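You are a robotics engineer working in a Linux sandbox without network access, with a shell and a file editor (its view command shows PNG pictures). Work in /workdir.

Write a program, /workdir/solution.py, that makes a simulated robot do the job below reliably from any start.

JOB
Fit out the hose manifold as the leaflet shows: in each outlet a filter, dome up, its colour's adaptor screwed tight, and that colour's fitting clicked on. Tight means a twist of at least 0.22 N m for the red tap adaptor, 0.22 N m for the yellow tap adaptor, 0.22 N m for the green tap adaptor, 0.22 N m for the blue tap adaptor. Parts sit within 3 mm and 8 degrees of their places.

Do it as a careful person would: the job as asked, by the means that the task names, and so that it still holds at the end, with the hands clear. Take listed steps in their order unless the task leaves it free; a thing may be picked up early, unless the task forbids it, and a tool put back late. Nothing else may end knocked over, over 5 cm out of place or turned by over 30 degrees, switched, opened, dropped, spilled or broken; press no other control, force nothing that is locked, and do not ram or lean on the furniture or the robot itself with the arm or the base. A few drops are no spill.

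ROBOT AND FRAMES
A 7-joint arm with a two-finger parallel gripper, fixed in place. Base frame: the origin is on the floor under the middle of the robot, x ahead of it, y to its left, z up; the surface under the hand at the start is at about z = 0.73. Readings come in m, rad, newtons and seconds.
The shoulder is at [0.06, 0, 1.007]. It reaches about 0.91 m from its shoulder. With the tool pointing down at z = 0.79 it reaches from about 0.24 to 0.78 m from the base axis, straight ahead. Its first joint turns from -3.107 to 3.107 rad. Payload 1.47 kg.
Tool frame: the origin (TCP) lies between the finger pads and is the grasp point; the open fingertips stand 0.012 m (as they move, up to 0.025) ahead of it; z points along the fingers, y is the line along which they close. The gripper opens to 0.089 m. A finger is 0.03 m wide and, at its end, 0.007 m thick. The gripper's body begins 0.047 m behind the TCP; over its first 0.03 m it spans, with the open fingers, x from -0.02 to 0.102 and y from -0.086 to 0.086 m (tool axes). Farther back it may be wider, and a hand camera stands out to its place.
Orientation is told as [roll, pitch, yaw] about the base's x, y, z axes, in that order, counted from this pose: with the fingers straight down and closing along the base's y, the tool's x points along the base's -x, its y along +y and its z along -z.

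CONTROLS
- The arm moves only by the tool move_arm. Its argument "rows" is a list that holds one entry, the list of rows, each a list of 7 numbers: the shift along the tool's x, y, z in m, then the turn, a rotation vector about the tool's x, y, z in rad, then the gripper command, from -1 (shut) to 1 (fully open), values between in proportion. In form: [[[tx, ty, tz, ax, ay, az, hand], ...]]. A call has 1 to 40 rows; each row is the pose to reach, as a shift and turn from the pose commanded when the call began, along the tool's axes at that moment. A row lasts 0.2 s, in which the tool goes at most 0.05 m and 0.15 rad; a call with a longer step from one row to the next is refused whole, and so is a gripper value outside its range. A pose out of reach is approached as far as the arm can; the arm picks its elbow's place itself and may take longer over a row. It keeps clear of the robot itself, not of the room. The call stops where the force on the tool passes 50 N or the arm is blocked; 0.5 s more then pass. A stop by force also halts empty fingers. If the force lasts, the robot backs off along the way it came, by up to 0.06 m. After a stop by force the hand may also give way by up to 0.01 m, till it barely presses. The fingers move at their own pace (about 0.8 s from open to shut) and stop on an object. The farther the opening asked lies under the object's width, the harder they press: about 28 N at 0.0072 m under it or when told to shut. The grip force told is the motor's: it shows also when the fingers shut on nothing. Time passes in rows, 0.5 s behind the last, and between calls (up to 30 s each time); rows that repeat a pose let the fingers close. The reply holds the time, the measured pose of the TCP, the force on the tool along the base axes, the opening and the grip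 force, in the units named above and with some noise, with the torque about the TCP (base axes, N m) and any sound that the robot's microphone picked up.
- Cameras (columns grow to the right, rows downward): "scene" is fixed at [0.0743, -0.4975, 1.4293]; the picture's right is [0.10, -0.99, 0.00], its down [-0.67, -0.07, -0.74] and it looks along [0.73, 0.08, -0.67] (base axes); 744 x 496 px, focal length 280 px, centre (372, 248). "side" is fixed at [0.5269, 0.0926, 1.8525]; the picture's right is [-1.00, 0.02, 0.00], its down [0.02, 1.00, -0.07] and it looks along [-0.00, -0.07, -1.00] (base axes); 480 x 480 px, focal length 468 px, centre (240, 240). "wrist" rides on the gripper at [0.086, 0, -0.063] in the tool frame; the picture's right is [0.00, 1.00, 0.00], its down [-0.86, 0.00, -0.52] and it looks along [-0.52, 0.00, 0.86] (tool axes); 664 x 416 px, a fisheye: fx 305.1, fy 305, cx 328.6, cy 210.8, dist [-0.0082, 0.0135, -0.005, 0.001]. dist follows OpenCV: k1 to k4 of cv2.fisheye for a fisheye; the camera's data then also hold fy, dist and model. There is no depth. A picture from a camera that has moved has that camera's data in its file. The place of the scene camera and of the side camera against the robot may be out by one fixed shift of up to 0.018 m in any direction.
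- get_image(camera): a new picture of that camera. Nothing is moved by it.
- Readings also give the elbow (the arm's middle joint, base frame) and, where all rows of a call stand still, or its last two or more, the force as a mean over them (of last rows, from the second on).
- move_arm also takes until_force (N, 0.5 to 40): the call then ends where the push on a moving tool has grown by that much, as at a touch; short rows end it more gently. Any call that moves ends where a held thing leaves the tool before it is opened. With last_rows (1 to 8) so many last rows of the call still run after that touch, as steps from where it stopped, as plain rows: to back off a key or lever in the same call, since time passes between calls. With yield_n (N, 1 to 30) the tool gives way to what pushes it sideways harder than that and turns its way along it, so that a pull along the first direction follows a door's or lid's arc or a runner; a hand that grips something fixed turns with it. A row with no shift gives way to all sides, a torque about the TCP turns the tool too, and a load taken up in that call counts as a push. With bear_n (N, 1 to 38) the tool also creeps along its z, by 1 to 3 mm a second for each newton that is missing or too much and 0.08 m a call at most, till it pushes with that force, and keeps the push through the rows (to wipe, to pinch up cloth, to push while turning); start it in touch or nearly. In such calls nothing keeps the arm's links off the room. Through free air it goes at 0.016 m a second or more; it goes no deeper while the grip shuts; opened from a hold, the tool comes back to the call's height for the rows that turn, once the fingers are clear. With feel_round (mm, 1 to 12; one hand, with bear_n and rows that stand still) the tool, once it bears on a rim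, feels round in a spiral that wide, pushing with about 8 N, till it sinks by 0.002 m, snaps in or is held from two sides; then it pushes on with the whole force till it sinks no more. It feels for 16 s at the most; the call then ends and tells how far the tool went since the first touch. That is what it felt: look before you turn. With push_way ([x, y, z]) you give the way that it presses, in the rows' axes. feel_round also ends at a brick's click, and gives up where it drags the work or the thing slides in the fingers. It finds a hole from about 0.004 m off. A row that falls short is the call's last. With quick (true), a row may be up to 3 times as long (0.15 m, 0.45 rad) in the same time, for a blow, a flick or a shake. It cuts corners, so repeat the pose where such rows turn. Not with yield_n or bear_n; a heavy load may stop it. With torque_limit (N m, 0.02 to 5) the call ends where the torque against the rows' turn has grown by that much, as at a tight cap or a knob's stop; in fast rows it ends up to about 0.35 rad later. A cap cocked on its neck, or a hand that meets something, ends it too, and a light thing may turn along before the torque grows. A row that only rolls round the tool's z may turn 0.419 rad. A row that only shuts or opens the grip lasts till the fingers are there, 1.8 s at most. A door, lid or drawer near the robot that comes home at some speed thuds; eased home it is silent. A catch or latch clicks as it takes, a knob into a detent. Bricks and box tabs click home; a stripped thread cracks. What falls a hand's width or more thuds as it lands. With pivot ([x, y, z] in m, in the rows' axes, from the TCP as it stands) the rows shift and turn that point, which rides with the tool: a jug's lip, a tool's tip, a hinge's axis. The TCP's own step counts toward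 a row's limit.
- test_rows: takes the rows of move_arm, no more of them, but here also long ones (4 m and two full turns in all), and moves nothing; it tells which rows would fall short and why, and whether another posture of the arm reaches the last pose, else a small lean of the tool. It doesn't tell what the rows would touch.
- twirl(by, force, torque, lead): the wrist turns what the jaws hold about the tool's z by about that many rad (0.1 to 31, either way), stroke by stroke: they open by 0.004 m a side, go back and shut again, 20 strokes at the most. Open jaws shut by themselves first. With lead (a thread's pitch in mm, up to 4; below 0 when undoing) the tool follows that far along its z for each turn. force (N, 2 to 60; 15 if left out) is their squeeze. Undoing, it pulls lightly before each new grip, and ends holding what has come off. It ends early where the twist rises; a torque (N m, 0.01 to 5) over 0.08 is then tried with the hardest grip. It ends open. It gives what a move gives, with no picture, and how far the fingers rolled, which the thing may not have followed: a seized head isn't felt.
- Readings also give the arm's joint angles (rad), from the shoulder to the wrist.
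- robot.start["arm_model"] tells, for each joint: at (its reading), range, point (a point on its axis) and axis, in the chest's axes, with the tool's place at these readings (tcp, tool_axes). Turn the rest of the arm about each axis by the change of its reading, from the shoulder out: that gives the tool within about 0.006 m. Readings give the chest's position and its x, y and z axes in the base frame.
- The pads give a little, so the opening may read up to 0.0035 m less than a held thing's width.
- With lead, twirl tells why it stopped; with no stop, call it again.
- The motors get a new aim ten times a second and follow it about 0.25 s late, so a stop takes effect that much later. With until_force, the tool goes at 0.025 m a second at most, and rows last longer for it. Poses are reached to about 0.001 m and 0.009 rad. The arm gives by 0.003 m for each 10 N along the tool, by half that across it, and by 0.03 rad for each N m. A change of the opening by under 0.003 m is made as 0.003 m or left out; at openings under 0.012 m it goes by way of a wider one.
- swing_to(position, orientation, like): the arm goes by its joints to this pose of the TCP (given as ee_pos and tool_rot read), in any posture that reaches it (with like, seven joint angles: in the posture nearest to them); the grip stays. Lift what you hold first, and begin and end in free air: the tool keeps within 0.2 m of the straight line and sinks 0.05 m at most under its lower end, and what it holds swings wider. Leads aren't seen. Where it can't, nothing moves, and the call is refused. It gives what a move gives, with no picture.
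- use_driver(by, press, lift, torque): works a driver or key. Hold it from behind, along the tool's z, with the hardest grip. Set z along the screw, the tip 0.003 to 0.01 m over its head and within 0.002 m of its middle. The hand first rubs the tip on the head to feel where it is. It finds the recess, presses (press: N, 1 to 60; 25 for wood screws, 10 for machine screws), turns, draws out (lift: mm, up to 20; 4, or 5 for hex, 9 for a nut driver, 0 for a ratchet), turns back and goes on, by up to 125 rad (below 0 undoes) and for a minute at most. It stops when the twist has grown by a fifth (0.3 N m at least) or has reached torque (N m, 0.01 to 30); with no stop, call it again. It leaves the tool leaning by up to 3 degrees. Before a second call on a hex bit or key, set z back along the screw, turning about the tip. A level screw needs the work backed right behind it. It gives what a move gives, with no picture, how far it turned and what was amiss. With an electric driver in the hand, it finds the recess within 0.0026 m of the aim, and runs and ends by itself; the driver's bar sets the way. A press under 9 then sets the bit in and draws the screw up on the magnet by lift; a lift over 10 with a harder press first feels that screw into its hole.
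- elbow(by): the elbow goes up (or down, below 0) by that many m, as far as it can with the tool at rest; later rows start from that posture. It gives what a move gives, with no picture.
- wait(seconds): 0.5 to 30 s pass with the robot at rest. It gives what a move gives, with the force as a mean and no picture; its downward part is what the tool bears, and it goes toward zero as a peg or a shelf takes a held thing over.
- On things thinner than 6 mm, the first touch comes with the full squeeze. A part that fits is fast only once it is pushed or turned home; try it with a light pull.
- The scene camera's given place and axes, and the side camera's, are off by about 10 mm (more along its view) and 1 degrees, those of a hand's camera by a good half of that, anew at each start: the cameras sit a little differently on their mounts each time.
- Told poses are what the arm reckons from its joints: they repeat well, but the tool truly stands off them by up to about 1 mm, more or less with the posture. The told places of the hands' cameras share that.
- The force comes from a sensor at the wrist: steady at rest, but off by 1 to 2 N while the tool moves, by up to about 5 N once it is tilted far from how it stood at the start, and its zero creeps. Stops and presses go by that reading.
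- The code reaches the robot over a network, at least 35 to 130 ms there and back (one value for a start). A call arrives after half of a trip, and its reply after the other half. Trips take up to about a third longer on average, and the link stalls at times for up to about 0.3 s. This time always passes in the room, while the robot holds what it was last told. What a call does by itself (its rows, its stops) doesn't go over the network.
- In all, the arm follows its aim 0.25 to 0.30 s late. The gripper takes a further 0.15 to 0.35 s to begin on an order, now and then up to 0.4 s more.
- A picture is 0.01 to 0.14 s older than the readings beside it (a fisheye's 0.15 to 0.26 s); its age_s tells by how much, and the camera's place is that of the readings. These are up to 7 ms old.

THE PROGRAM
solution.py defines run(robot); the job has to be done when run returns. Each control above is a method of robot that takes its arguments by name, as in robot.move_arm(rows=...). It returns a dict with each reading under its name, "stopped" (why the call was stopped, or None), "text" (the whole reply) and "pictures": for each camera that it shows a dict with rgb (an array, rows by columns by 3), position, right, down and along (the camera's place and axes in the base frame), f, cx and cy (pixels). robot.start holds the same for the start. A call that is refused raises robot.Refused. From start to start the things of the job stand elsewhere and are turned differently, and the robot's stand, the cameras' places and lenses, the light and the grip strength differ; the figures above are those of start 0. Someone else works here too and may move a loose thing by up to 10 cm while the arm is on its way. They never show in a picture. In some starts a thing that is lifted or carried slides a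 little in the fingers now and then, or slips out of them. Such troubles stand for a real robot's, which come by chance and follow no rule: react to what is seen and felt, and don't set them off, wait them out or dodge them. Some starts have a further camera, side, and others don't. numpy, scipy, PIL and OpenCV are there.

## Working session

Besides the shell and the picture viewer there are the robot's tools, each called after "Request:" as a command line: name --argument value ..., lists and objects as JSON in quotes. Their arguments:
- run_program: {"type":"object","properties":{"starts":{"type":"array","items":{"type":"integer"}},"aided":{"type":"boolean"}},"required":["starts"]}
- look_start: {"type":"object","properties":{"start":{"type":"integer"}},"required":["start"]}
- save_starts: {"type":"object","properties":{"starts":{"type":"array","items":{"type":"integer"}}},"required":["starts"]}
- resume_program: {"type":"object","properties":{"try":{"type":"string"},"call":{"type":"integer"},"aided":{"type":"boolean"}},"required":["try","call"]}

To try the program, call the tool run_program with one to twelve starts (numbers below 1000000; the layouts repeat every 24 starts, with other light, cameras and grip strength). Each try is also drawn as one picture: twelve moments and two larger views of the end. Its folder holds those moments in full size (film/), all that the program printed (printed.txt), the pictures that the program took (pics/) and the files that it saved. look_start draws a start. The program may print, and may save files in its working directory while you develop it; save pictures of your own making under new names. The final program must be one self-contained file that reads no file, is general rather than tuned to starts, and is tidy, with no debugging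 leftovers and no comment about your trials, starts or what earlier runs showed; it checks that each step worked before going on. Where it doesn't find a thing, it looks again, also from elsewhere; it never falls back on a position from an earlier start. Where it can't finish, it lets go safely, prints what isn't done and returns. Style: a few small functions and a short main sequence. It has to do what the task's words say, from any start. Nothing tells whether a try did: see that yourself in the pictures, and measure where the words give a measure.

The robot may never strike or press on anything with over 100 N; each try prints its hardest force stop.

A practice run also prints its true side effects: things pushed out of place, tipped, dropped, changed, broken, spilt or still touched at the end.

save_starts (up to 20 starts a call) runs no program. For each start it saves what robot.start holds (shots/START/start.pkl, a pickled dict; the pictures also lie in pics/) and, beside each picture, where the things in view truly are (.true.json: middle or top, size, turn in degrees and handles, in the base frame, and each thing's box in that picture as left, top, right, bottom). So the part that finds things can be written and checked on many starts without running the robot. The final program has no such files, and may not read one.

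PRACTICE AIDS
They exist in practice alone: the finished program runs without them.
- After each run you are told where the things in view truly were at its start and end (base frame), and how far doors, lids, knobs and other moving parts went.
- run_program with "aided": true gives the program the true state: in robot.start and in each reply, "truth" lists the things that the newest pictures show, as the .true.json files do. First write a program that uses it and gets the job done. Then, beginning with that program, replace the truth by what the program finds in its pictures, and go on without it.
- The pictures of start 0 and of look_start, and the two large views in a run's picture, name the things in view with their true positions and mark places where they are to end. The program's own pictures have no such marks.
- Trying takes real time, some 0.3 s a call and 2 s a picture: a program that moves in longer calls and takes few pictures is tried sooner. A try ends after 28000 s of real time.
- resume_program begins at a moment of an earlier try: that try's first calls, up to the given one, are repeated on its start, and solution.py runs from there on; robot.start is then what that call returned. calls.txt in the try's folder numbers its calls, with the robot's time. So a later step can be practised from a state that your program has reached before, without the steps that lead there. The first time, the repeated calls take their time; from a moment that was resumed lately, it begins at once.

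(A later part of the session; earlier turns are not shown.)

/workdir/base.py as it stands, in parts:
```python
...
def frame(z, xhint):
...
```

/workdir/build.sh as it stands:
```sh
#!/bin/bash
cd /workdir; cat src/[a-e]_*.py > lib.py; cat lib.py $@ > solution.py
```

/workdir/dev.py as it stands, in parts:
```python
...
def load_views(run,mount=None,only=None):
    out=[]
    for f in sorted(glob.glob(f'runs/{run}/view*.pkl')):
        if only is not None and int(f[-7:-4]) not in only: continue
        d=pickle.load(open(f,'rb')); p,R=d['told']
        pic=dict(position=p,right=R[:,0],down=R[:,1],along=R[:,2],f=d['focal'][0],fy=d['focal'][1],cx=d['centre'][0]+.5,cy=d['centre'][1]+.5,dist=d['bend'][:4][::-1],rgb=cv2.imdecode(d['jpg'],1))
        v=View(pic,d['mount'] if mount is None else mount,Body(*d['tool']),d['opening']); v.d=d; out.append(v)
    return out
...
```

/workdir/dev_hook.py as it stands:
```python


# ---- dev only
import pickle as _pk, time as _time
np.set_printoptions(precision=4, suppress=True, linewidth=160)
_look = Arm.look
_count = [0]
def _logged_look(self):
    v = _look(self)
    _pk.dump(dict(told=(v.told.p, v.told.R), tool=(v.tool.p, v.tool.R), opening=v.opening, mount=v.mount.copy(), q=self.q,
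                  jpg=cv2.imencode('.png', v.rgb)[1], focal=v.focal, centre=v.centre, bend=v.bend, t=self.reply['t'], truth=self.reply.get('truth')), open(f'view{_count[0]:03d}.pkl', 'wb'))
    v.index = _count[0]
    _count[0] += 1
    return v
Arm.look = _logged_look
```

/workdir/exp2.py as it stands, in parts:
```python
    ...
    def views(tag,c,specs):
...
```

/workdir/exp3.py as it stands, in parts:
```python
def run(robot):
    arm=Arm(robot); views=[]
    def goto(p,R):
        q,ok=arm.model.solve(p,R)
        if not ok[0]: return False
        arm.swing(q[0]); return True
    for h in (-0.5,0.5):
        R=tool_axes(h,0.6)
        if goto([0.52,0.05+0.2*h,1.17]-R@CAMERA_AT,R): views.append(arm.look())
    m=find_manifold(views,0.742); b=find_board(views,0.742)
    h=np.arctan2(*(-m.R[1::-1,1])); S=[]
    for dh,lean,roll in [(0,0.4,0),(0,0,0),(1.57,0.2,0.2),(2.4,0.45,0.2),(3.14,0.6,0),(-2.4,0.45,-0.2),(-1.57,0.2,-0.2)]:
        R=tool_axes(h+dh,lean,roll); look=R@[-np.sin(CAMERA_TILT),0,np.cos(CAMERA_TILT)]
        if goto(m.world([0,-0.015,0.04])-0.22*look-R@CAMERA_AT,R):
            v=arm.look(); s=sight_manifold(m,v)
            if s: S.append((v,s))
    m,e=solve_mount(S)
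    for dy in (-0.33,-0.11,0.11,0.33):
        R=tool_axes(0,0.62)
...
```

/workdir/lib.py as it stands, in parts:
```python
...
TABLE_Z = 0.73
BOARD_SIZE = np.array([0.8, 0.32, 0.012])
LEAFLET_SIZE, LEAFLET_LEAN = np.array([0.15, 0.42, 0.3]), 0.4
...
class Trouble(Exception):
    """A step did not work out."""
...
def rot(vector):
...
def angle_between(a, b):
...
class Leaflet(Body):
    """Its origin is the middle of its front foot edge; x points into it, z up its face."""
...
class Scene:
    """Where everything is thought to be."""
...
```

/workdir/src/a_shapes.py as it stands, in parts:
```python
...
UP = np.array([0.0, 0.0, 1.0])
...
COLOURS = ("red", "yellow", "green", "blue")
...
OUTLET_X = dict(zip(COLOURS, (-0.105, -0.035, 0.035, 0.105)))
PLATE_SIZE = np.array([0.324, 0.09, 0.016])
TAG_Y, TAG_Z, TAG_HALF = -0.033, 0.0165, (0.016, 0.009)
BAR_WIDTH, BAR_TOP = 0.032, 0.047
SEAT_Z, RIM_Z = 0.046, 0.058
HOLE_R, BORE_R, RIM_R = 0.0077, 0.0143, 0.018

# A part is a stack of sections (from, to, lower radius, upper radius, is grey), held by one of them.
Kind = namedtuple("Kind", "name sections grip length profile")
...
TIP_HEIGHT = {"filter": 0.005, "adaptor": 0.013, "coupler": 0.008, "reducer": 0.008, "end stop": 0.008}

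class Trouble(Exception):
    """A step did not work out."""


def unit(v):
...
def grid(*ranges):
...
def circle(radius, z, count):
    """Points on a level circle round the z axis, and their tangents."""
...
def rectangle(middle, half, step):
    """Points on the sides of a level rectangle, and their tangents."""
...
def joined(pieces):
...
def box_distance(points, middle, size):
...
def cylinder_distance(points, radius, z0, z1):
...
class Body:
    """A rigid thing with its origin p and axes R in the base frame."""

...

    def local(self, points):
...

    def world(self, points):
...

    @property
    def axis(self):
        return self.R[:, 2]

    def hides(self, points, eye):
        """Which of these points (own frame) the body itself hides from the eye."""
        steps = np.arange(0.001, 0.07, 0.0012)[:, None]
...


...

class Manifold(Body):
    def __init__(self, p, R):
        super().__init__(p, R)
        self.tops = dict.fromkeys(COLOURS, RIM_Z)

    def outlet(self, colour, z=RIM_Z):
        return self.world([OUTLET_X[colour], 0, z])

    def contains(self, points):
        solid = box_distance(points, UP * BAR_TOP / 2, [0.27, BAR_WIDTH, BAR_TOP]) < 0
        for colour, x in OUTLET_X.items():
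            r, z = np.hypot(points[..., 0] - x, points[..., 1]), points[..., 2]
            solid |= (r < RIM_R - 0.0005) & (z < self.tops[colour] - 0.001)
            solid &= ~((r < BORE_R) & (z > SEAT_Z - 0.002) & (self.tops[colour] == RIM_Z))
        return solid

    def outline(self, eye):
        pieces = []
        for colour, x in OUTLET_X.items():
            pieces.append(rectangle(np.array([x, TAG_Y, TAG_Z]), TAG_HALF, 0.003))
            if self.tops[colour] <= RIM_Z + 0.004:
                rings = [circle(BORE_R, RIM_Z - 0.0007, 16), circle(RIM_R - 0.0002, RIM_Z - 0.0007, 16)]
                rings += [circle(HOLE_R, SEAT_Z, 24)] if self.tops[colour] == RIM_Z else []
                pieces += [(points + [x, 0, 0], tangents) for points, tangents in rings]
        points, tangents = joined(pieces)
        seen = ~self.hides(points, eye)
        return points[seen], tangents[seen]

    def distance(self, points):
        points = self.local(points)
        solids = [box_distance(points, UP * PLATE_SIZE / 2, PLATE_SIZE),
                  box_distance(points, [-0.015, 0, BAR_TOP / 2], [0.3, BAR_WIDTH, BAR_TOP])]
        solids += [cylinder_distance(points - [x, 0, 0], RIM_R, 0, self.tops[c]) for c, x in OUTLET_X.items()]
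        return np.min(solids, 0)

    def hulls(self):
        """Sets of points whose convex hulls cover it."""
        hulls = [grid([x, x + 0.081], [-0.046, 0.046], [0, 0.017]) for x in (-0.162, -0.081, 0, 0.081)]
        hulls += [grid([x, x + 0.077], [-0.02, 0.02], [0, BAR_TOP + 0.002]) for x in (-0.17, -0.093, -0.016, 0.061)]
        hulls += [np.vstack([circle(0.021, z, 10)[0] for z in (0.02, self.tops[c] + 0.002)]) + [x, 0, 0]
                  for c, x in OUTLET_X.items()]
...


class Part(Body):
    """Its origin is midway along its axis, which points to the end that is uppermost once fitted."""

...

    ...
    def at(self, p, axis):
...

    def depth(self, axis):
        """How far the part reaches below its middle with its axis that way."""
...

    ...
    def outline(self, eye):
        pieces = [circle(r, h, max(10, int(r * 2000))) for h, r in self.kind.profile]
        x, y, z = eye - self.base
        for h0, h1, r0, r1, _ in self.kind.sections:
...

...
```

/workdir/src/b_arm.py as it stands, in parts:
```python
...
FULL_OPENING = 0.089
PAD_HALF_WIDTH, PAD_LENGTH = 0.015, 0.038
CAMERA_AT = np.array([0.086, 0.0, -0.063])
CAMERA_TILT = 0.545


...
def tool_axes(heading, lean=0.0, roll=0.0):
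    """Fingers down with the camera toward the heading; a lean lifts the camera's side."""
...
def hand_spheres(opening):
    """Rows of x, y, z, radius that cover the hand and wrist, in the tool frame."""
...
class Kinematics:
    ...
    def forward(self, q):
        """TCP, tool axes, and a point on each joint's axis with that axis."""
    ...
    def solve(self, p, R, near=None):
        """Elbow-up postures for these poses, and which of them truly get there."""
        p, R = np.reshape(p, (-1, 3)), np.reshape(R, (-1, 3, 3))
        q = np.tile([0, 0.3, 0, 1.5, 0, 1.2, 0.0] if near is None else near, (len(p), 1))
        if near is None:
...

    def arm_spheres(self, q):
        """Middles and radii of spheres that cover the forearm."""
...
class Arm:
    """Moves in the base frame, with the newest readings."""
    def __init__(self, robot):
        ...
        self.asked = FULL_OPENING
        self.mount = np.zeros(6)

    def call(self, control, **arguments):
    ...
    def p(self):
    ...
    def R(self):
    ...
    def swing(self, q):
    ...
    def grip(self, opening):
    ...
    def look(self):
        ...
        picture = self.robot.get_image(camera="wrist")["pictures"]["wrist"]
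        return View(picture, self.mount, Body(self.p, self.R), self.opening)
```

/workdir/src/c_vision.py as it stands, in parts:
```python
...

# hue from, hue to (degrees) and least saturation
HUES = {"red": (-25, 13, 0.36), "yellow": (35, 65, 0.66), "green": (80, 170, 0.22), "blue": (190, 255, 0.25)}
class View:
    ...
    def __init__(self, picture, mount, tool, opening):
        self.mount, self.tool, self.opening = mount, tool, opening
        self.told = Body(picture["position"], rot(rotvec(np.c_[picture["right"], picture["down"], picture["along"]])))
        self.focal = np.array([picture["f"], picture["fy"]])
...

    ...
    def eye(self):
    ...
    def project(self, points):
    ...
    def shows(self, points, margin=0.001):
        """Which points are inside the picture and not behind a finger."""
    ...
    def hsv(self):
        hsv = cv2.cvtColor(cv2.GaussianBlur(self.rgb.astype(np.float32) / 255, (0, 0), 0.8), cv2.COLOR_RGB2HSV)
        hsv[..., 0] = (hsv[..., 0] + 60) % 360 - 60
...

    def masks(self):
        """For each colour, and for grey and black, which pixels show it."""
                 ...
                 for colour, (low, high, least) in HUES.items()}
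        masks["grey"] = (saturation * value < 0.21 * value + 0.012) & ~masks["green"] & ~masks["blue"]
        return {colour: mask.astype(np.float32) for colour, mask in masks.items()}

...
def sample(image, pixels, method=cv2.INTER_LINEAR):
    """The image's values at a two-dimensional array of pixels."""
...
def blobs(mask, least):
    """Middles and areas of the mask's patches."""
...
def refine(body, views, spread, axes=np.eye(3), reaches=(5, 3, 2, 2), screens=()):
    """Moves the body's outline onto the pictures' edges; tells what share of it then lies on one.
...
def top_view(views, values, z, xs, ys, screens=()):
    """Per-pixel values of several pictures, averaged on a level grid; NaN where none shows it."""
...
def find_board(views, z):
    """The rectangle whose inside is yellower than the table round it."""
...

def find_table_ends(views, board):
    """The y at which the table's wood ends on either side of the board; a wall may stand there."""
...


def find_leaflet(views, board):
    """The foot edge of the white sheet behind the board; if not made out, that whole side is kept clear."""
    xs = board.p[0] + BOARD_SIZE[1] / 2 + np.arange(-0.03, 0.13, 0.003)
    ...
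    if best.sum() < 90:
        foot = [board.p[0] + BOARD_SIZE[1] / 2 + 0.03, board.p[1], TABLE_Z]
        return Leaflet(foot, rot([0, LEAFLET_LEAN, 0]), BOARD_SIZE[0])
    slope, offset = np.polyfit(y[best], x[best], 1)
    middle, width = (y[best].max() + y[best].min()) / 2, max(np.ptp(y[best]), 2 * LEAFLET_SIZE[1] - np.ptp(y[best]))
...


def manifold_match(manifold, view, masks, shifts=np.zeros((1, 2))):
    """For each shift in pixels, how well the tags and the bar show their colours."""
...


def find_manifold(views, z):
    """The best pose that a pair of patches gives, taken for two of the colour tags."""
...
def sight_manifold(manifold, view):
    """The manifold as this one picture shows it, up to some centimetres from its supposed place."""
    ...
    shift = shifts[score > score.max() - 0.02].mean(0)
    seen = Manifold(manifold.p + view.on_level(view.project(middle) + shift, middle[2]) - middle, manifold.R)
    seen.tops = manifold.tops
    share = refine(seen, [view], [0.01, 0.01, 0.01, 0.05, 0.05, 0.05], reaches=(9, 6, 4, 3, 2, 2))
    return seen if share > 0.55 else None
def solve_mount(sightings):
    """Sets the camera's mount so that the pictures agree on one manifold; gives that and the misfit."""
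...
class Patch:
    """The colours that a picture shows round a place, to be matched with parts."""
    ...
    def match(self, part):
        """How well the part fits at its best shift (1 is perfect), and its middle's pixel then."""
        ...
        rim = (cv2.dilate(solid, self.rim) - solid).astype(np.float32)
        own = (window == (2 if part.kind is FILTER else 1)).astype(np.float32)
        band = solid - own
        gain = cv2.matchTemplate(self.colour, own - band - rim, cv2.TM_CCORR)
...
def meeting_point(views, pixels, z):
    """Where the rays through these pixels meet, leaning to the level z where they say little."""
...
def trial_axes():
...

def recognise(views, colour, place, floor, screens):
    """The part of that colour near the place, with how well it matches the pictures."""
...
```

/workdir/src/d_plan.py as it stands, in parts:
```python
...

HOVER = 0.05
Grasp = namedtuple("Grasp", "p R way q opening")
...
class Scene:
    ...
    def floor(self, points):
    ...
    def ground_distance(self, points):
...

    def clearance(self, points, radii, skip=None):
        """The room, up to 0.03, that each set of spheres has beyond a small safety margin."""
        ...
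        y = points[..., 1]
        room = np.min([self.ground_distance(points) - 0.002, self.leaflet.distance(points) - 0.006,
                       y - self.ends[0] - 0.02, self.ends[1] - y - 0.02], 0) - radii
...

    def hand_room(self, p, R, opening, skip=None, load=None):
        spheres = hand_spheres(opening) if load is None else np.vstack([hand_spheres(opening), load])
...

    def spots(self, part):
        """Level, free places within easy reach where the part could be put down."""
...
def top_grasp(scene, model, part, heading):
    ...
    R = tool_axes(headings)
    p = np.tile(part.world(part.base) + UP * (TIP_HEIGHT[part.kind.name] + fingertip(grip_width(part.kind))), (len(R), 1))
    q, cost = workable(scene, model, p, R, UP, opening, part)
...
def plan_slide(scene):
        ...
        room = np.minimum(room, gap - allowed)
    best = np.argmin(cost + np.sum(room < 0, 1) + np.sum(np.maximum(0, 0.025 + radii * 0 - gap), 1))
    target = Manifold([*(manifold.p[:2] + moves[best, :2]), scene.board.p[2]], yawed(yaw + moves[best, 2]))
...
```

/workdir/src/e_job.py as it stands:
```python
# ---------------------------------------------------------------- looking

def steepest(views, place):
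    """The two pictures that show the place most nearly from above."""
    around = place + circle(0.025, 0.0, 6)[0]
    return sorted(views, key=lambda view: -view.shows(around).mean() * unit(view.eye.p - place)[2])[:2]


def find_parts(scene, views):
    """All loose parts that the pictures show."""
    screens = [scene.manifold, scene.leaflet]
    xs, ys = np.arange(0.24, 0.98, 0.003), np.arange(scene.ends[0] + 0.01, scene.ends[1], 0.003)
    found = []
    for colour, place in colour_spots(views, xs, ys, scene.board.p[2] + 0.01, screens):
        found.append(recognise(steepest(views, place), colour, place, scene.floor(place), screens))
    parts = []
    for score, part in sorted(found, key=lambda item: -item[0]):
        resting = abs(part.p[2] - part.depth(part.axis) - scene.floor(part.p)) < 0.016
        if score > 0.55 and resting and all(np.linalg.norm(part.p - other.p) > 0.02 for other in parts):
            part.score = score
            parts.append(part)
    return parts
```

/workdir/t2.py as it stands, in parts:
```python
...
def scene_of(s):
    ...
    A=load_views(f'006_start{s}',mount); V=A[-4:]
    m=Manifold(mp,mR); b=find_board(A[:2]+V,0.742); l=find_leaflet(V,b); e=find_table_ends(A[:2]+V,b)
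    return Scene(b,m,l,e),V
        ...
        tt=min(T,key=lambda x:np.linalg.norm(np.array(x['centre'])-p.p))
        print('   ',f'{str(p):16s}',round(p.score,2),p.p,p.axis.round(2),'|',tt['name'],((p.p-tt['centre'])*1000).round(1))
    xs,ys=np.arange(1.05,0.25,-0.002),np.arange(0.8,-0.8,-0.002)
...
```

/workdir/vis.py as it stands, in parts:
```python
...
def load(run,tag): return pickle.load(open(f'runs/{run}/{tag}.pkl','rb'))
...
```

```bash
cd /workdir && python3 - <<'EOF'
import re
def sub(f,a,b,n=1):
    s=open(f).read(); assert a in s,(f,a); open(f,'w').write(s.replace(a,b) if n==0 else s.replace(a,b,n))
def between(f,a,b,new):
    s=open(f).read(); i=s.index(a); j=s.index(b,i) if b else len(s); open(f,'w').write(s[:i]+new+s[j:])
A,B,C,D='src/a_shapes.py','src/b_arm.py','src/c_vision.py','src/d_plan.py'
between(A,'# A part is a stack','class Trouble','''# A part is a stack of sections (from, to, lower radius, upper radius, is grey). It is held by one of
# them, may have a hole in its foot, and is fitted with its foot at the height `home` on the manifold.
Kind = namedtuple("Kind", "name sections grip length profile hole home tips")


def make_kind(name, sections, grip, hole, home, tips):
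    """All in millimetres; `tips` is how far above the foot the fingertips hold it for fitting."""
    sections = [(*(np.array(s[:4]) / 1000), s[4]) for s in sections]
    corners = list(dict.fromkeys(c for h0, h1, r0, r1, _ in sections for c in ((h0, r0), (h1, r1))))
    return Kind(name, sections, sections[grip], sections[-1][1], np.array(corners), hole / 1000, home / 1000, tips / 1000)


SLEEVE = [(0, 24, 15.8, 15.8, False), (24, 31, 13.3, 13.3, True)]
FILTER = make_kind("filter", [(0, 2.5, 12.5, 12.5, False), (2.5, 11.5, 7, 7, True), (11.5, 14.7, 7, 4.6, True)], 1, 0, 46, 5)
ADAPTOR = make_kind("adaptor", [(0, 10, 13, 13, False), (10, 25, 17.7, 17.7, False), (25, 44.5, 7.8, 7.8, False),
                                (44.5, 47, 7.8, 5.5, False)], 1, 8.5, 48.5, 13)
COUPLER = make_kind("coupler", SLEEVE + [(31, 48, 14.3, 14.3, False), (48, 50, 14.3, 12.4, False)], 0, 8.5, 74, 8)
REDUCER = make_kind("reducer", SLEEVE + [(31, 35, 8, 8, False), (35, 37, 8, 3.5, False), (37, 52, 3.5, 3.5, False)], 0, 8.5, 74, 8)
END_STOP = make_kind("end stop", [(0, 27, 15.9, 15.9, False), (27, 31.7, 15.9, 12, False)], 0, 8.5, 74, 8)
FITTING = dict(zip(COLOURS, (COUPLER, REDUCER, END_STOP, COUPLER)))


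''')
between(A,'class Manifold','class Part','''class Manifold(Body):
    """The parts fitted to it are given in its own frame."""

    def __init__(self, p, R, fitted=()):
        super().__init__(p, R)
        self.fitted = list(fitted)

    def home(self, kind, colour):
        """A part of that kind as it sits in that outlet, in the manifold's frame."""
        middle = [OUTLET_X[colour], 0, kind.home + kind.length / 2]
        return Part(kind, "black" if kind is FILTER else colour, middle, UP)

    def top(self, x):
        return max([RIM_Z] + [part.p[2] - part.base[2] for part in self.fitted if abs(part.p[0] - x) < 0.02])

    def contains(self, points):
        solid = box_distance(points, UP * BAR_TOP / 2, [0.27, BAR_WIDTH, BAR_TOP]) < 0
        for x in OUTLET_X.values():
            r, z = np.hypot(points[..., 0] - x, points[..., 1]), points[..., 2]
            solid |= (r < RIM_R - 0.0005) & (z < RIM_Z - 0.001)
            solid &= ~((r < BORE_R) & (z > SEAT_Z - 0.002))
        for part in self.fitted:
            solid |= part.contains(part.local(points))
        return solid

    def outline(self, eye):
        pieces = []
        for x in OUTLET_X.values():
            pieces.append(rectangle(np.array([x, TAG_Y, TAG_Z]), TAG_HALF, 0.003))
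            rings = [circle(BORE_R, RIM_Z - 0.0007, 16), circle(RIM_R - 0.0002, RIM_Z - 0.0007, 16), circle(HOLE_R, SEAT_Z, 24)]
            shown = 3 if self.top(x) == RIM_Z else 2 if self.top(x) < RIM_Z + 0.01 else 0
            pieces += [(points + [x, 0, 0], tangents) for points, tangents in rings[:shown]]
        for part in self.fitted:
            if part.kind is not FILTER:
                points, tangents = part.outline(part.local(eye))
                pieces.append((part.world(points[::3]), tangents[::3] @ part.R.T))
        points, tangents = joined(pieces)
        seen = ~self.hides(points, eye)
        return points[seen], tangents[seen]

    def distance(self, points):
        points = self.local(points)
        solids = [box_distance(points, UP * PLATE_SIZE / 2, PLATE_SIZE),
                  box_distance(points, [-0.015, 0, BAR_TOP / 2], [0.3, BAR_WIDTH, BAR_TOP])]
        solids += [cylinder_distance(points - [x, 0, 0], RIM_R, 0, self.top(x)) for x in OUTLET_X.values()]
        return np.min(solids, 0)

    def hulls(self):
        """Sets of points whose convex hulls cover it."""
        hulls = [grid([x, x + 0.081], [-0.046, 0.046], [0, 0.017]) for x in (-0.162, -0.081, 0, 0.081)]
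        hulls += [grid([x, x + 0.077], [-0.02, 0.02], [0, BAR_TOP + 0.002]) for x in (-0.17, -0.093, -0.016, 0.061)]
        hulls += [np.vstack([circle(0.021, z, 10)[0] for z in (0.02, self.top(x) + 0.002)]) + [x, 0, 0]
                  for x in OUTLET_X.values()]
        return [self.world(hull) for hull in hulls]


''')
sub(A,'''    def depth(self, axis):''','''    def seen_from(self, frame):
        """This part in the frame's own coordinates."""
        return self.at(frame.local(self.p), self.axis @ frame.R)

    def carried_by(self, frame):
        """This part, given in the frame's coordinates, in the base frame."""
        return self.at(frame.world(self.p), frame.R @ self.axis)

    @property
    def foot(self):
        return self.world(self.base)

    def hulls(self):
        return [self.world(np.vstack([circle(r, h, 24)[0] for h, r in self.kind.profile]) + self.base)]

    def depth(self, axis):''')
sub(A,'''        pieces = [circle(r, h, max(10, int(r * 2000))) for h, r in self.kind.profile]
''','''        pieces = [circle(r, h, max(10, int(r * 2000))) for h, r in [*self.kind.profile, (0, self.kind.hole)] if r]
''')
sub(B,'CAMERA_AT = np.array([0.086, 0.0, -0.063])\nCAMERA_TILT = 0.545\n','CAMERA_AT, CAMERA_SIGHT = np.array([0.086, 0.0, -0.063]), unit([-0.52, 0.0, 0.86])\n')
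sub(B,'''        self.mount = np.zeros(6)
''','''        self.held = None
        self.mount, self.balance = np.zeros(6), np.ones(3, np.float32)
''')
sub(B,'''    @property
    def q(self):''','''    @property
    def tool(self):
        return Body(self.p, self.R)

    @property
    def q(self):''')
sub(B,'View(picture, self.mount, Body(self.p, self.R), self.opening)','View(picture, self.mount, self.balance, self.tool, self.opening)')
between(C,'# hue from','        self.told =','''# hue from, hue to (degrees) and least saturation, once the board is balanced to its own colour
HUES = {"red": (-25, 14, 0.33), "yellow": (37, 65, 0.56), "green": (80, 170, 0.22), "blue": (190, 255, 0.33)}
BOARD_RGB = np.array([1.0, 0.8, 0.57])


class View:
    """A picture of the hand camera. All share its mount (a shift and turn off the told place) and colour balance."""

    def __init__(self, picture, mount, balance, tool, opening):
        self.mount, self.balance, self.tool, self.opening = mount, balance, tool, opening
''')
sub(C,'''cv2.GaussianBlur(self.rgb.astype(np.float32) / 255, (0, 0), 0.8)''','''cv2.GaussianBlur(self.rgb * self.balance / 255, (0, 0), 0.7)''')
sub(C,'''        masks["grey"] = (saturation * value < 0.21 * value + 0.012) & ~masks["green"] & ~masks["blue"]
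''','''        plain = ~masks["green"] & ~masks["blue"] & ~masks["red"]
        around = cv2.medianBlur((200 * value).astype(np.uint8), 81) / 200
        masks["black"] = plain & (saturation < 0.4) & (value < 0.62 * around)
        masks["grey"] = plain & ((saturation < 0.25) | (hue > 80)) & (value > 0.5 * around)
''')
sub(C,'''def find_table_ends''','''def balance_colours(views, board):
    points = board.world(grid(np.linspace(-0.36, 0.36, 40), np.linspace(-0.13, 0.13, 15), [0]))
    colours = [sample(view.rgb, view.project(points)[None])[0][view.shows(points, 0.006)] for view in views]
    gains = BOARD_RGB / np.median(np.vstack(colours), 0)
    views[0].balance[:] = gains / gains.mean()


def find_table_ends''')
sub(C,'''middle[2]) - middle, manifold.R)
    seen.tops = manifold.tops
''','''middle[2]) - middle, manifold.R, manifold.fitted)
''')
sub(C,'''        own = (window == (2 if part.kind is FILTER else 1)).astype(np.float32)
''','''        own = (window == 1).astype(np.float32)
''')
between(C,'def recognise',None,'''def likeness(part, views, screens):
    return np.mean([Patch(view, part.colour, part.p, 0.002, screens).match(part)[0] for view in views])


def recognise(scene, views, colour, place):
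    """The part of that colour near the place, with how well it matches the pictures and rests on the ground."""
    screens = [scene.manifold, scene.leaflet]
    patches = [Patch(view, colour, place, 0.018, screens) for view in views]
    kinds = [FILTER] if colour == "black" else [ADAPTOR, FITTING[colour]]
    trials = []
    for part in (Part(kind, colour, place, axis) for kind in kinds for axis in trial_axes()):
        scores, pixels = zip(*(patch.match(part) for patch in patches))
        part.p = meeting_point(views, pixels, scene.floor(place) + part.depth(part.axis))
        trials.append((np.mean(scores) - 8 * scene.gap(part), part))
    chosen = []
    for _, part in sorted(trials, key=lambda trial: -trial[0])[:30]:
        if len(chosen) < 4 and not any(c.kind is part.kind and c.axis @ part.axis > 0.8 for c in chosen):
            chosen.append(part)
    results = []
    for part in chosen + [c.at(c.p, -c.axis) for c in chosen[:1]]:
        share = refine(part, views, [0.005, 0.005, 0.005, 0.25, 0.25, 0.25], reaches=(4, 3, 2, 2))
        results.append((0.65 * likeness(part, views, screens) + 0.35 * share - 20 * scene.gap(part), part))
    return max(results, key=lambda result: result[0])


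def colour_spots(views, xs, ys, z, screens):
    """Colour and place of each patch on the table that could be a part."""
    names = (*COLOURS, "black")
    maps = top_view(views, lambda view: np.dstack([*map(view.masks().get, names)]), z, xs, ys, screens)
    cell = xs[1] - xs[0]
    spots = []
    for k, colour in enumerate(names):
        mask = cv2.morphologyEx((maps[..., k] > 0.35).astype(np.uint8), cv2.MORPH_CLOSE, np.ones((5, 5)))
        for (j, i), area in zip(*blobs(mask, 1e-4 / cell ** 2)):
            if area * cell ** 2 < 0.005:
                spots.append((colour, np.array([xs[0] + i * cell, ys[0] + j * cell, z])))
    return spots


''')
sub(D,'HOVER = 0.05','HOVER = 0.06')
sub(D,'''    def clearance(self, points, radii, skip=None):''','''    def gap(self, part):
        """By how much the part floats over the ground or sinks into it."""
        return abs(self.ground_distance(part.hulls()[0]).min())

    def clearance(self, points, radii, skip=None, headroom=0.002):''')
sub(D,'self.ground_distance(points) - 0.002, self.leaflet','self.ground_distance(points) - headroom, self.leaflet')
between(D,'    def hand_room','    def spots','''    def hand_room(self, p, R, opening, skip=None, held=None, headroom=0.002):
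        spheres = hand_spheres(opening)
        if held is not None:
            spheres = np.vstack([spheres, np.c_[held.hulls()[0][::3], np.zeros(8 * len(held.kind.profile))]])
        return self.clearance(spheres[:, :3] @ R.swapaxes(-1, -2) + p[..., None, :], spheres[:, 3], skip, headroom)

''')
sub(D,'part.world(part.base) + UP * (TIP_HEIGHT[part.kind.name] + ','part.foot + UP * (part.kind.tips + ')
sub(D,'0.025 + radii * 0 - gap','0.025 - gap')
sub('dev.py',"v=View(pic,d['mount'] if mount is None else mount,Body","v=View(pic,d['mount'] if mount is None else mount,d.get('balance',bal),Body")
sub('dev.py',"    out=[]\n","    out=[]; bal=np.ones(3,'float32')\n")
sub('dev_hook.py',"mount=v.mount.copy(),","mount=v.mount.copy(), balance=v.balance.copy(),")
open('src/e_job.py','w').write('''# ---------------------------------------------------------------- looking

def steepest(views, place):
    """The two pictures that show the place most nearly from above."""
    around = place + circle(0.03, 0.0, 6)[0]
    return sorted(views, key=lambda view: -view.shows(around, 0.006).mean() * unit(view.eye.p - place)[2])[:2]


def find_parts(scene, views):
    """All loose parts that the pictures show, the clearest first."""
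    xs, ys = np.arange(0.24, 0.98, 0.003), np.arange(scene.ends[0] + 0.01, scene.ends[1] - 0.01, 0.003)
    spots = colour_spots(views, xs, ys, scene.board.p[2] + 0.008, [scene.manifold, scene.leaflet])
    found = [recognise(scene, steepest(views, place), colour, place) for colour, place in spots]
    parts = []
    for score, part in sorted(found, key=lambda item: -item[0]):
        if score > 0.35 and all(np.linalg.norm(part.p - other.p) > 0.02 for other in parts):
            part.score = score
            parts.append(part)
    return parts


''')
sub('t2.py',"l=find_leaflet(V,b)","balance_colours(V,b); l=find_leaflet(V,b)")
sub('t2.py',"        print('   ',f","        if p.score<0.7 or np.linalg.norm(p.p-tt['centre'])>0.004 or p.kind.name not in tt['name'] or (p.kind in (FILTER,END_STOP) and p.axis[2]<0.9): print('   ',f")
EOF
sed -i 's/p.kind in (FILTER,END_STOP)/p.kind.name in ("filter","end stop")/' t2.py; ./build.sh; python3 t2.py
```

```text
6 [0.593  0.1999 0.742 ] 89.7 leaf [0.8019 0.2509 0.73  ] 0.42 -5.8 [-0.395  0.865] 1.6
  parts 12 13.2
    yellow adaptor   0.74 [0.703  0.3104 0.7674] [-0.48 -0.09  0.87] | yellow tap adaptor [ 0.  -7.6  7.4]
    filter           0.7 [ 0.7096 -0.0894  0.7507] [-0.02 -0.    1.  ] | filter washer [ 0.6 -0.4  1.7]
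    filter           0.63 [0.5653 0.5125 0.7482] [-0.01  0.04  1.  ] | filter washer [ 0.3  0.5 -0.8]
11 [ 0.6305 -0.0684  0.742 ] 91.1 leaf [ 0.8245 -0.0669  0.73  ] 0.423 1.5 [-0.698  0.567] 1.5
  parts 13 14.2
    filter           0.63 [ 0.6454 -0.4161  0.7507] [-0.  0.  1.] | filter washer [-0.6 -0.1  1.7]
    filter           0.63 [0.6853 0.259  0.7497] [-0.08  0.1   0.99] | filter washer [-0.7  1.   0.7]
    filter           0.51 [ 0.8087 -0.3187  0.74  ] [0.16 0.02 0.99] | filter washer [-0.3  0.3  3. ]
    filter           0.43 [0.8003 0.5762 0.7432] [-1.    0.02  0.05] | filter washer [114.3 318.2  -5.8]
12 [ 0.6242 -0.066   0.742 ] 88.5 leaf [ 0.8156 -0.051   0.73  ] 0.426 -1.1 [-0.696  0.569] 1.6
  parts 13 13.3
    blue coupler     0.7 [ 0.6303 -0.3087  0.7571] [-1.   -0.06 -0.06] | blue hose coupler [ 1.3  1.3 -0.9]
    filter           0.64 [ 0.7424 -0.1098  0.7501] [-0.03  0.03  1.  ] | filter washer [-0.6  0.2  1.1]
    filter           0.64 [0.6629 0.2297 0.7486] [-0.01  0.02  1.  ] | filter washer [-0.1  0.7 -0.4]
    yellow adaptor   0.63 [ 0.5148 -0.2707  0.7565] [0.15 0.52 0.84] | yellow drip reducer [-11.2  11.3  -1.5]
    filter           0.53 [ 0.7854 -0.3491  0.7453] [ 0.84 -0.06  0.53] | filter washer [-1.6 -0.1  1.3]
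    filter           0.5 [ 0.5811 -0.2931  0.7486] [-0.16 -0.06  0.99] | filter washer [-0.9  0.9 -0.4]
    filter           0.39 [0.7685 0.5789 0.7394] [-1.    0.01  0.01] | green end stop [106.5 272.9 -18.6]
13 [ 0.5748 -0.0081  0.742 ] 91.1 leaf [0.81   0.0579 0.73  ] 0.42 -3.6 [-0.598  0.662] 1.8
  parts 12 15.1
    green end stop   0.73 [0.5625 0.0891 0.7565] [ 0.02 -0.01  1.  ] | green end stop [-6.5 -1.9 -1.5]
    red coupler      0.71 [0.6649 0.3397 0.7589] [ 0.7  -0.72 -0.02] | red hose coupler [-2.1 -3.3  0.9]
    blue coupler     0.65 [ 0.7596 -0.3361  0.7547] [-0.97  0.08  0.22] | blue hose coupler [-0.4  1.9  2.7]
    filter           0.64 [0.624  0.2455 0.7501] [-0.16  0.06  0.99] | filter washer [ 0.  -2.5  1.1]
    yellow adaptor   0.61 [ 0.6479 -0.2944  0.769 ] [-0.21  0.33  0.92] | yellow drip reducer [ 8.9 10.6 11. ]
    filter           0.6 [0.6535 0.0572 0.7494] [-0.15  0.06  0.99] | filter washer [-0.5 -0.8  0.4]
    filter           0.59 [0.6495 0.0079 0.7505] [-0.15  0.03  0.99] | filter washer [-0.5 -1.1  1.5]
    filter           0.54 [0.7248 0.0501 0.7496] [ 0.32 -0.03  0.95] | filter washer [-0.2  0.1  0.6]
14 [ 0.6193 -0.0189  0.742 ] 91.3 leaf [ 0.8276 -0.0234  0.73  ] 0.423 1.8 [-0.649  0.616] 1.6
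  parts 11 14.2
    yellow adaptor   0.67 [0.7257 0.2738 0.757 ] [ 0.8   0.43 -0.41] | yellow tap adaptor [ 1.7 -0.2 -3. ]
    filter           0.65 [0.6623 0.3461 0.7507] [ 0.   -0.02  1.  ] | filter washer [ 2.3 -0.9  1.7]
    blue coupler     0.64 [ 0.5721 -0.2618  0.7531] [-0.8   0.6  -0.01] | blue hose coupler [-0.9  1.2 -4.9]
    filter           0.64 [ 0.6931 -0.1671  0.7509] [0.   0.05 1.  ] | filter washer [ 0.1 -2.1  1.9]
    yellow adaptor   0.59 [ 0.5742 -0.3475  0.7602] [-0.74  0.66  0.09] | yellow drip reducer [-0.8 -3.5  2.2]
    filter           0.57 [ 0.7423 -0.0444  0.7527] [-0.15  0.26  0.95] | filter washer [-0.7 -0.4  3.7]
20 [0.633  0.0684 0.742 ] 89.5 leaf [0.8246 0.0009 0.73  ] 0.423 1.5 [-0.597  0.668] 1.6
  parts 13 15.9
    green end stop   0.86 [0.8308 0.3418 0.7466] [ 1.    0.05 -0.05] | green end stop [-0.2  1.8  0.6]
    filter           0.65 [0.6178 0.2825 0.7512] [0.05 0.01 1.  ] | filter washer [-0.2  0.5  2.2]
    filter           0.62 [0.6307 0.3442 0.75  ] [-0.13  0.01  0.99] | filter washer [-1.3  0.2  1. ]
    filter           0.62 [ 0.65   -0.2005  0.7498] [-0.01  0.    1.  ] | filter washer [-0.  -0.5  0.8]
    filter           0.52 [ 0.5603 -0.1939  0.75  ] [ 0.11 -0.06  0.99] | filter washer [ 0.3 -0.9  1. ]
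    filter           0.47 [0.7799 0.672  0.7424] [-0.19  0.34  0.92] | green end stop [-51.1 332.   -3.6]
```

```bash
cd /workdir && python3 - <<'EOF'
s=open('src/e_job.py').read()
s=s.replace("np.arange(scene.ends[0] + 0.01, scene.ends[1] - 0.01, 0.003)","np.arange(scene.ends[0] + 0.04, scene.ends[1] - 0.04, 0.003)")
s=s.replace('''# ---------------------------------------------------------------- looking

''','''# ---------------------------------------------------------------- getting about and looking

def travel(arm, scene, goal):
    """Swings to the posture by the lowest way that keeps clear of everything."""
    for height in (0, 0.03, 0.06, 0.1, 0.15, 0.22):
        stops = np.array([arm.q, goal])
        if height:
            p, R = arm.model.forward(stops)[:2]
            raised = arm.model.solve(p + height * (UP - 0.4 * unit(p * [1, 1, 0])), R, near=stops)[0]
            stops = np.vstack([stops[0], raised, stops[1]])
        q = np.vstack([np.linspace(a, b, 40) for a, b in zip(stops, stops[1:])])
        room = scene.hand_room(*arm.model.forward(q)[:2], arm.opening, held=arm.held, headroom=0.04)
        room = np.minimum(room, scene.clearance(*arm.model.arm_spheres(q)))
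        if room.min() > min(0.015, room[0], room[-1]) - 0.002:
            for stop in stops[1:]:
                expect_free(arm.swing(stop))
            return
    raise Trouble("no free way there")


def expect_free(stopped):
    if stopped:
        raise Trouble(f"a move was stopped: {stopped}")


def views_of(arm, scene, place, distance, stances, count, apart=0.0):
    """Pictures of the place from the first few stances (heading, lean, roll) that are free and differ enough."""
    R = np.array([tool_axes(*stance) for stance in stances])
    sights = R @ CAMERA_SIGHT
    p = place - distance * sights - R @ CAMERA_AT
    q, usable = arm.model.solve(p, R)
    usable &= scene.hand_room(p, R, FULL_OPENING, headroom=0.04) > 0.008
    usable &= scene.clearance(*arm.model.arm_spheres(q)) > 0.008
    views = []
    while usable.any() and len(views) < count:
        k = usable.argmax()
        if arm.asked < FULL_OPENING:
            arm.grip(FULL_OPENING)
        travel(arm, scene, q[k])
        views.append(arm.look())
        usable &= angle_between(sights, sights[k]) >= apart
        usable[k] = False
    return views


def bearing(vector):
    return np.arctan2(vector[1], vector[0])


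def first_sight(arm):
    """The scene as it looks from high over the table, before the camera is calibrated."""
    views = []
    for heading, x, y in ((-0.5, 0.52, -0.05), (0.5, 0.52, 0.15), (0.3, 0.4, 0.25), (-0.3, 0.4, -0.1), (0, 0.42, 0.05)):
        R = tool_axes(heading, 0.6 if x > 0.5 else 0.35)
        expect_free(arm.swing(arm.model.solve([x, y, 1.17] - R @ CAMERA_AT, R)[0][0]))
        views.append(arm.look())
        board = find_board(views, TABLE_Z + BOARD_SIZE[2]) if len(views) > 1 else None
        if board is not None:
            balance_colours(views, board)
            manifold = find_manifold(views, board.p[2])
            if manifold is not None:
                return Scene(board, manifold, find_leaflet([], board), board.p[1] + np.array([-0.55, 0.55])), views
    raise Trouble("the board and the manifold were not found")


def calibrate(arm, scene):
    """Finds the camera's true mount from pictures of the manifold taken from all round."""
    ring = [(0, 0.4, 0), (0, 0, 0), (1.57, 0.2, 0.2), (2.4, 0.45, 0.2), (3.14, 0.6, 0), (-2.4, 0.45, -0.2), (-1.57, 0.2, -0.2)]
    sightings = []
    for turn, distance in ((0.0, 0.22), (0.5, 0.25), (-0.5, 0.28)):
        stances = np.array(ring) + [bearing(-scene.manifold.R[:, 1]) + turn, 0, 0]
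        views = views_of(arm, scene, scene.manifold.world([0, -0.015, 0.04]), distance, stances, len(ring))
        sightings += [(view, seen) for view in views for seen in [sight_manifold(scene.manifold, view)] if seen]
        if len(sightings) >= 5:
            manifold, misfit = solve_mount(sightings)
            if misfit < 0.6:
                scene.manifold = manifold
                return
            sightings = []
    raise Trouble("the hand camera could not be calibrated")


def sweep(arm, scene, shift=0.0):
    """Pictures of the whole board and the table round it."""
    views = []
    for dx, dy, lean in [(0.03, dy, 0.62) for dy in (-0.33, -0.11, 0.11, 0.33)] + [(-0.15, dy, 0.45) for dy in (0.28, 0, -0.28)]:
        stances = [(shift * 4 + turn, lean, 0) for turn in (0, 0.4, -0.4)]
        views += views_of(arm, scene, scene.board.p + [dx, dy + shift, 0], 0.35, stances, 1)
    return views


def set_up(arm):
    scene, first_views = first_sight(arm)
    calibrate(arm, scene)
    views = sweep(arm, scene)
    scene.board = find_board(first_views + views, scene.board.p[2]) or scene.board
    balance_colours(views, scene.board)
    scene.leaflet, scene.ends = find_leaflet(views, scene.board), find_table_ends(first_views + views, scene.board)
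    scene.parts = find_parts(scene, views)
    return scene


def inspect(arm, scene, part):
    """Looks closely at the part and corrects the scene; gives what is really there, or None."""
    stances = [(bearing(part.p) + turn, lean, roll) for turn in (0, 0.6, -0.6, 1.3, -1.3)
               for lean, roll in ((0.5, 0.28), (0.5, -0.28), (0.15, 0), (0.8, 0.25), (0.8, -0.25), (0.5, 0))]
    views = views_of(arm, scene, part.p, 0.19, stances, 2, 0.4) or views_of(arm, scene, part.p, 0.28, stances, 2, 0.4)
    scene.parts.remove(part)
    if not views:
        return None
    score, seen = recognise(scene, views, part.colour, part.p)
    if score < 0.55:
        return None
    seen.score = score
    scene.parts = [seen] + [other for other in scene.parts if np.linalg.norm(other.p - seen.p) > 0.02]
    return seen


''')
open('src/e_job.py','w').write(s)
s=open('src/c_vision.py').read()
a=s.index('def find_leaflet'); b=s.index('def manifold_match')
s=s[:a]+'''def far_side(board):
    """A stand-in for the leaflet that keeps the hand out of all the room behind the board."""
    return Leaflet([board.p[0] + BOARD_SIZE[1] / 2 + 0.03, board.p[1], TABLE_Z], rot([0, LEAFLET_LEAN, 0]), BOARD_SIZE[0])


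'''+s[a:]
s=s.replace('''    """The foot edge of the white sheet behind the board; if not made out, that whole side is kept clear."""''','''    """The foot edge of the white sheet behind the board."""''')
s=s.replace('''        foot = [board.p[0] + BOARD_SIZE[1] / 2 + 0.03, board.p[1], TABLE_Z]
        return Leaflet(foot, rot([0, LEAFLET_LEAN, 0]), BOARD_SIZE[0])
''','''        return far_side(board)
''')
open('src/c_vision.py','w').write(s)
s=open('src/e_job.py').read(); open('src/e_job.py','w').write(s.replace('find_leaflet([], board)','far_side(board)'))
s=open('src/b_arm.py').read(); open('src/b_arm.py','w').write(s.replace('''q = np.tile([0, 0.3, 0, 1.5, 0, 1.2, 0.0] if near is None else near, (len(p), 1))''','''q = np.zeros((len(p), 7)) + ([0, 0.3, 0, 1.5, 0, 1.2, 0] if near is None else near)'''))
open('dev_hook.py','a').write('''
import io as _io
_KINDS = {k.name: k for k in (FILTER, ADAPTOR, COUPLER, REDUCER, END_STOP)}
def _enc(o):
    if isinstance(o, Kind): return ('kind', o.name)
    if isinstance(o, (Body, Scene)): return ('obj', type(o).__name__, {k: _enc(v) for k, v in o.__dict__.items()})
    if isinstance(o, list): return ('list', [_enc(x) for x in o])
    return ('raw', o)
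def _dec(e):
    if e[0] == 'kind': return _KINDS[e[1]]
    if e[0] == 'list': return [_dec(x) for x in e[1]]
    if e[0] == 'raw': return e[1]
    o = object.__new__(globals()[e[1]]); o.__dict__.update({k: _dec(v) for k, v in e[2].items()}); return o
_calls = [0]
_call = Arm.call
_log = open('log.txt', 'w')
def log(*a): print(*a, file=_log, flush=True)
def _logged_call(self, control, **a):
    _calls[0] += 1
    r = _call(self, control, **a)
    if control != 'wait':
        extra = {k: v for k, v in a.items() if k not in ('rows', 'position', 'orientation', 'like')}
        log(_calls[0] + _count[0], control, len(a['rows'][0]) if 'rows' in a else '', extra or '', 't', r['t'], np.array(r['ee_pos']), 'w', r['gripper_width'], 'F', np.array(r['ft_force']).round(1), 'g', r['finger_force'], r['stopped'] or '', r.get('sound', ''))
    return r
Arm.call = _logged_call
def checkpoint(name, arm, scene):
    _pk.dump((arm.mount, arm.balance, arm.asked, _enc(arm.held), _enc(scene)), open(f'cp_{name}.pkl', 'wb'))
    log('CHECKPOINT', name, 'call', _calls[0] + _count[0])
def restore(arm, path):
    m, b, arm.asked, h, s = _pk.load(open(path, 'rb')); arm.mount[:] = m; arm.balance[:] = b; arm.held = _dec(h)
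    return _dec(s)
''')
open('exp4.py','w').write('''
def run(robot):
    arm=Arm(robot); _pk.dump({k:v for k,v in robot.start.items() if k!='pictures'},open('start.pkl','wb'))
    scene=set_up(arm); checkpoint('setup',arm,scene); rec=[]
    for part in sorted(scene.parts,key=lambda p:p.p[1]):
        if part not in scene.parts: continue
        n=_count[0]
        try: seen=inspect(arm,scene,part)
        except Trouble as t: print(t); continue
        rec.append((n,_count[0],_enc(part),_enc(seen)))
    _pk.dump(rec,open('rec.pkl','wb')); checkpoint('seen',arm,scene); print(len(scene.parts))
''')
EOF
./build.sh dev_hook.py exp4.py && python3 -c "import solution" && rm -f log.txt
```

```text
(no output)
```

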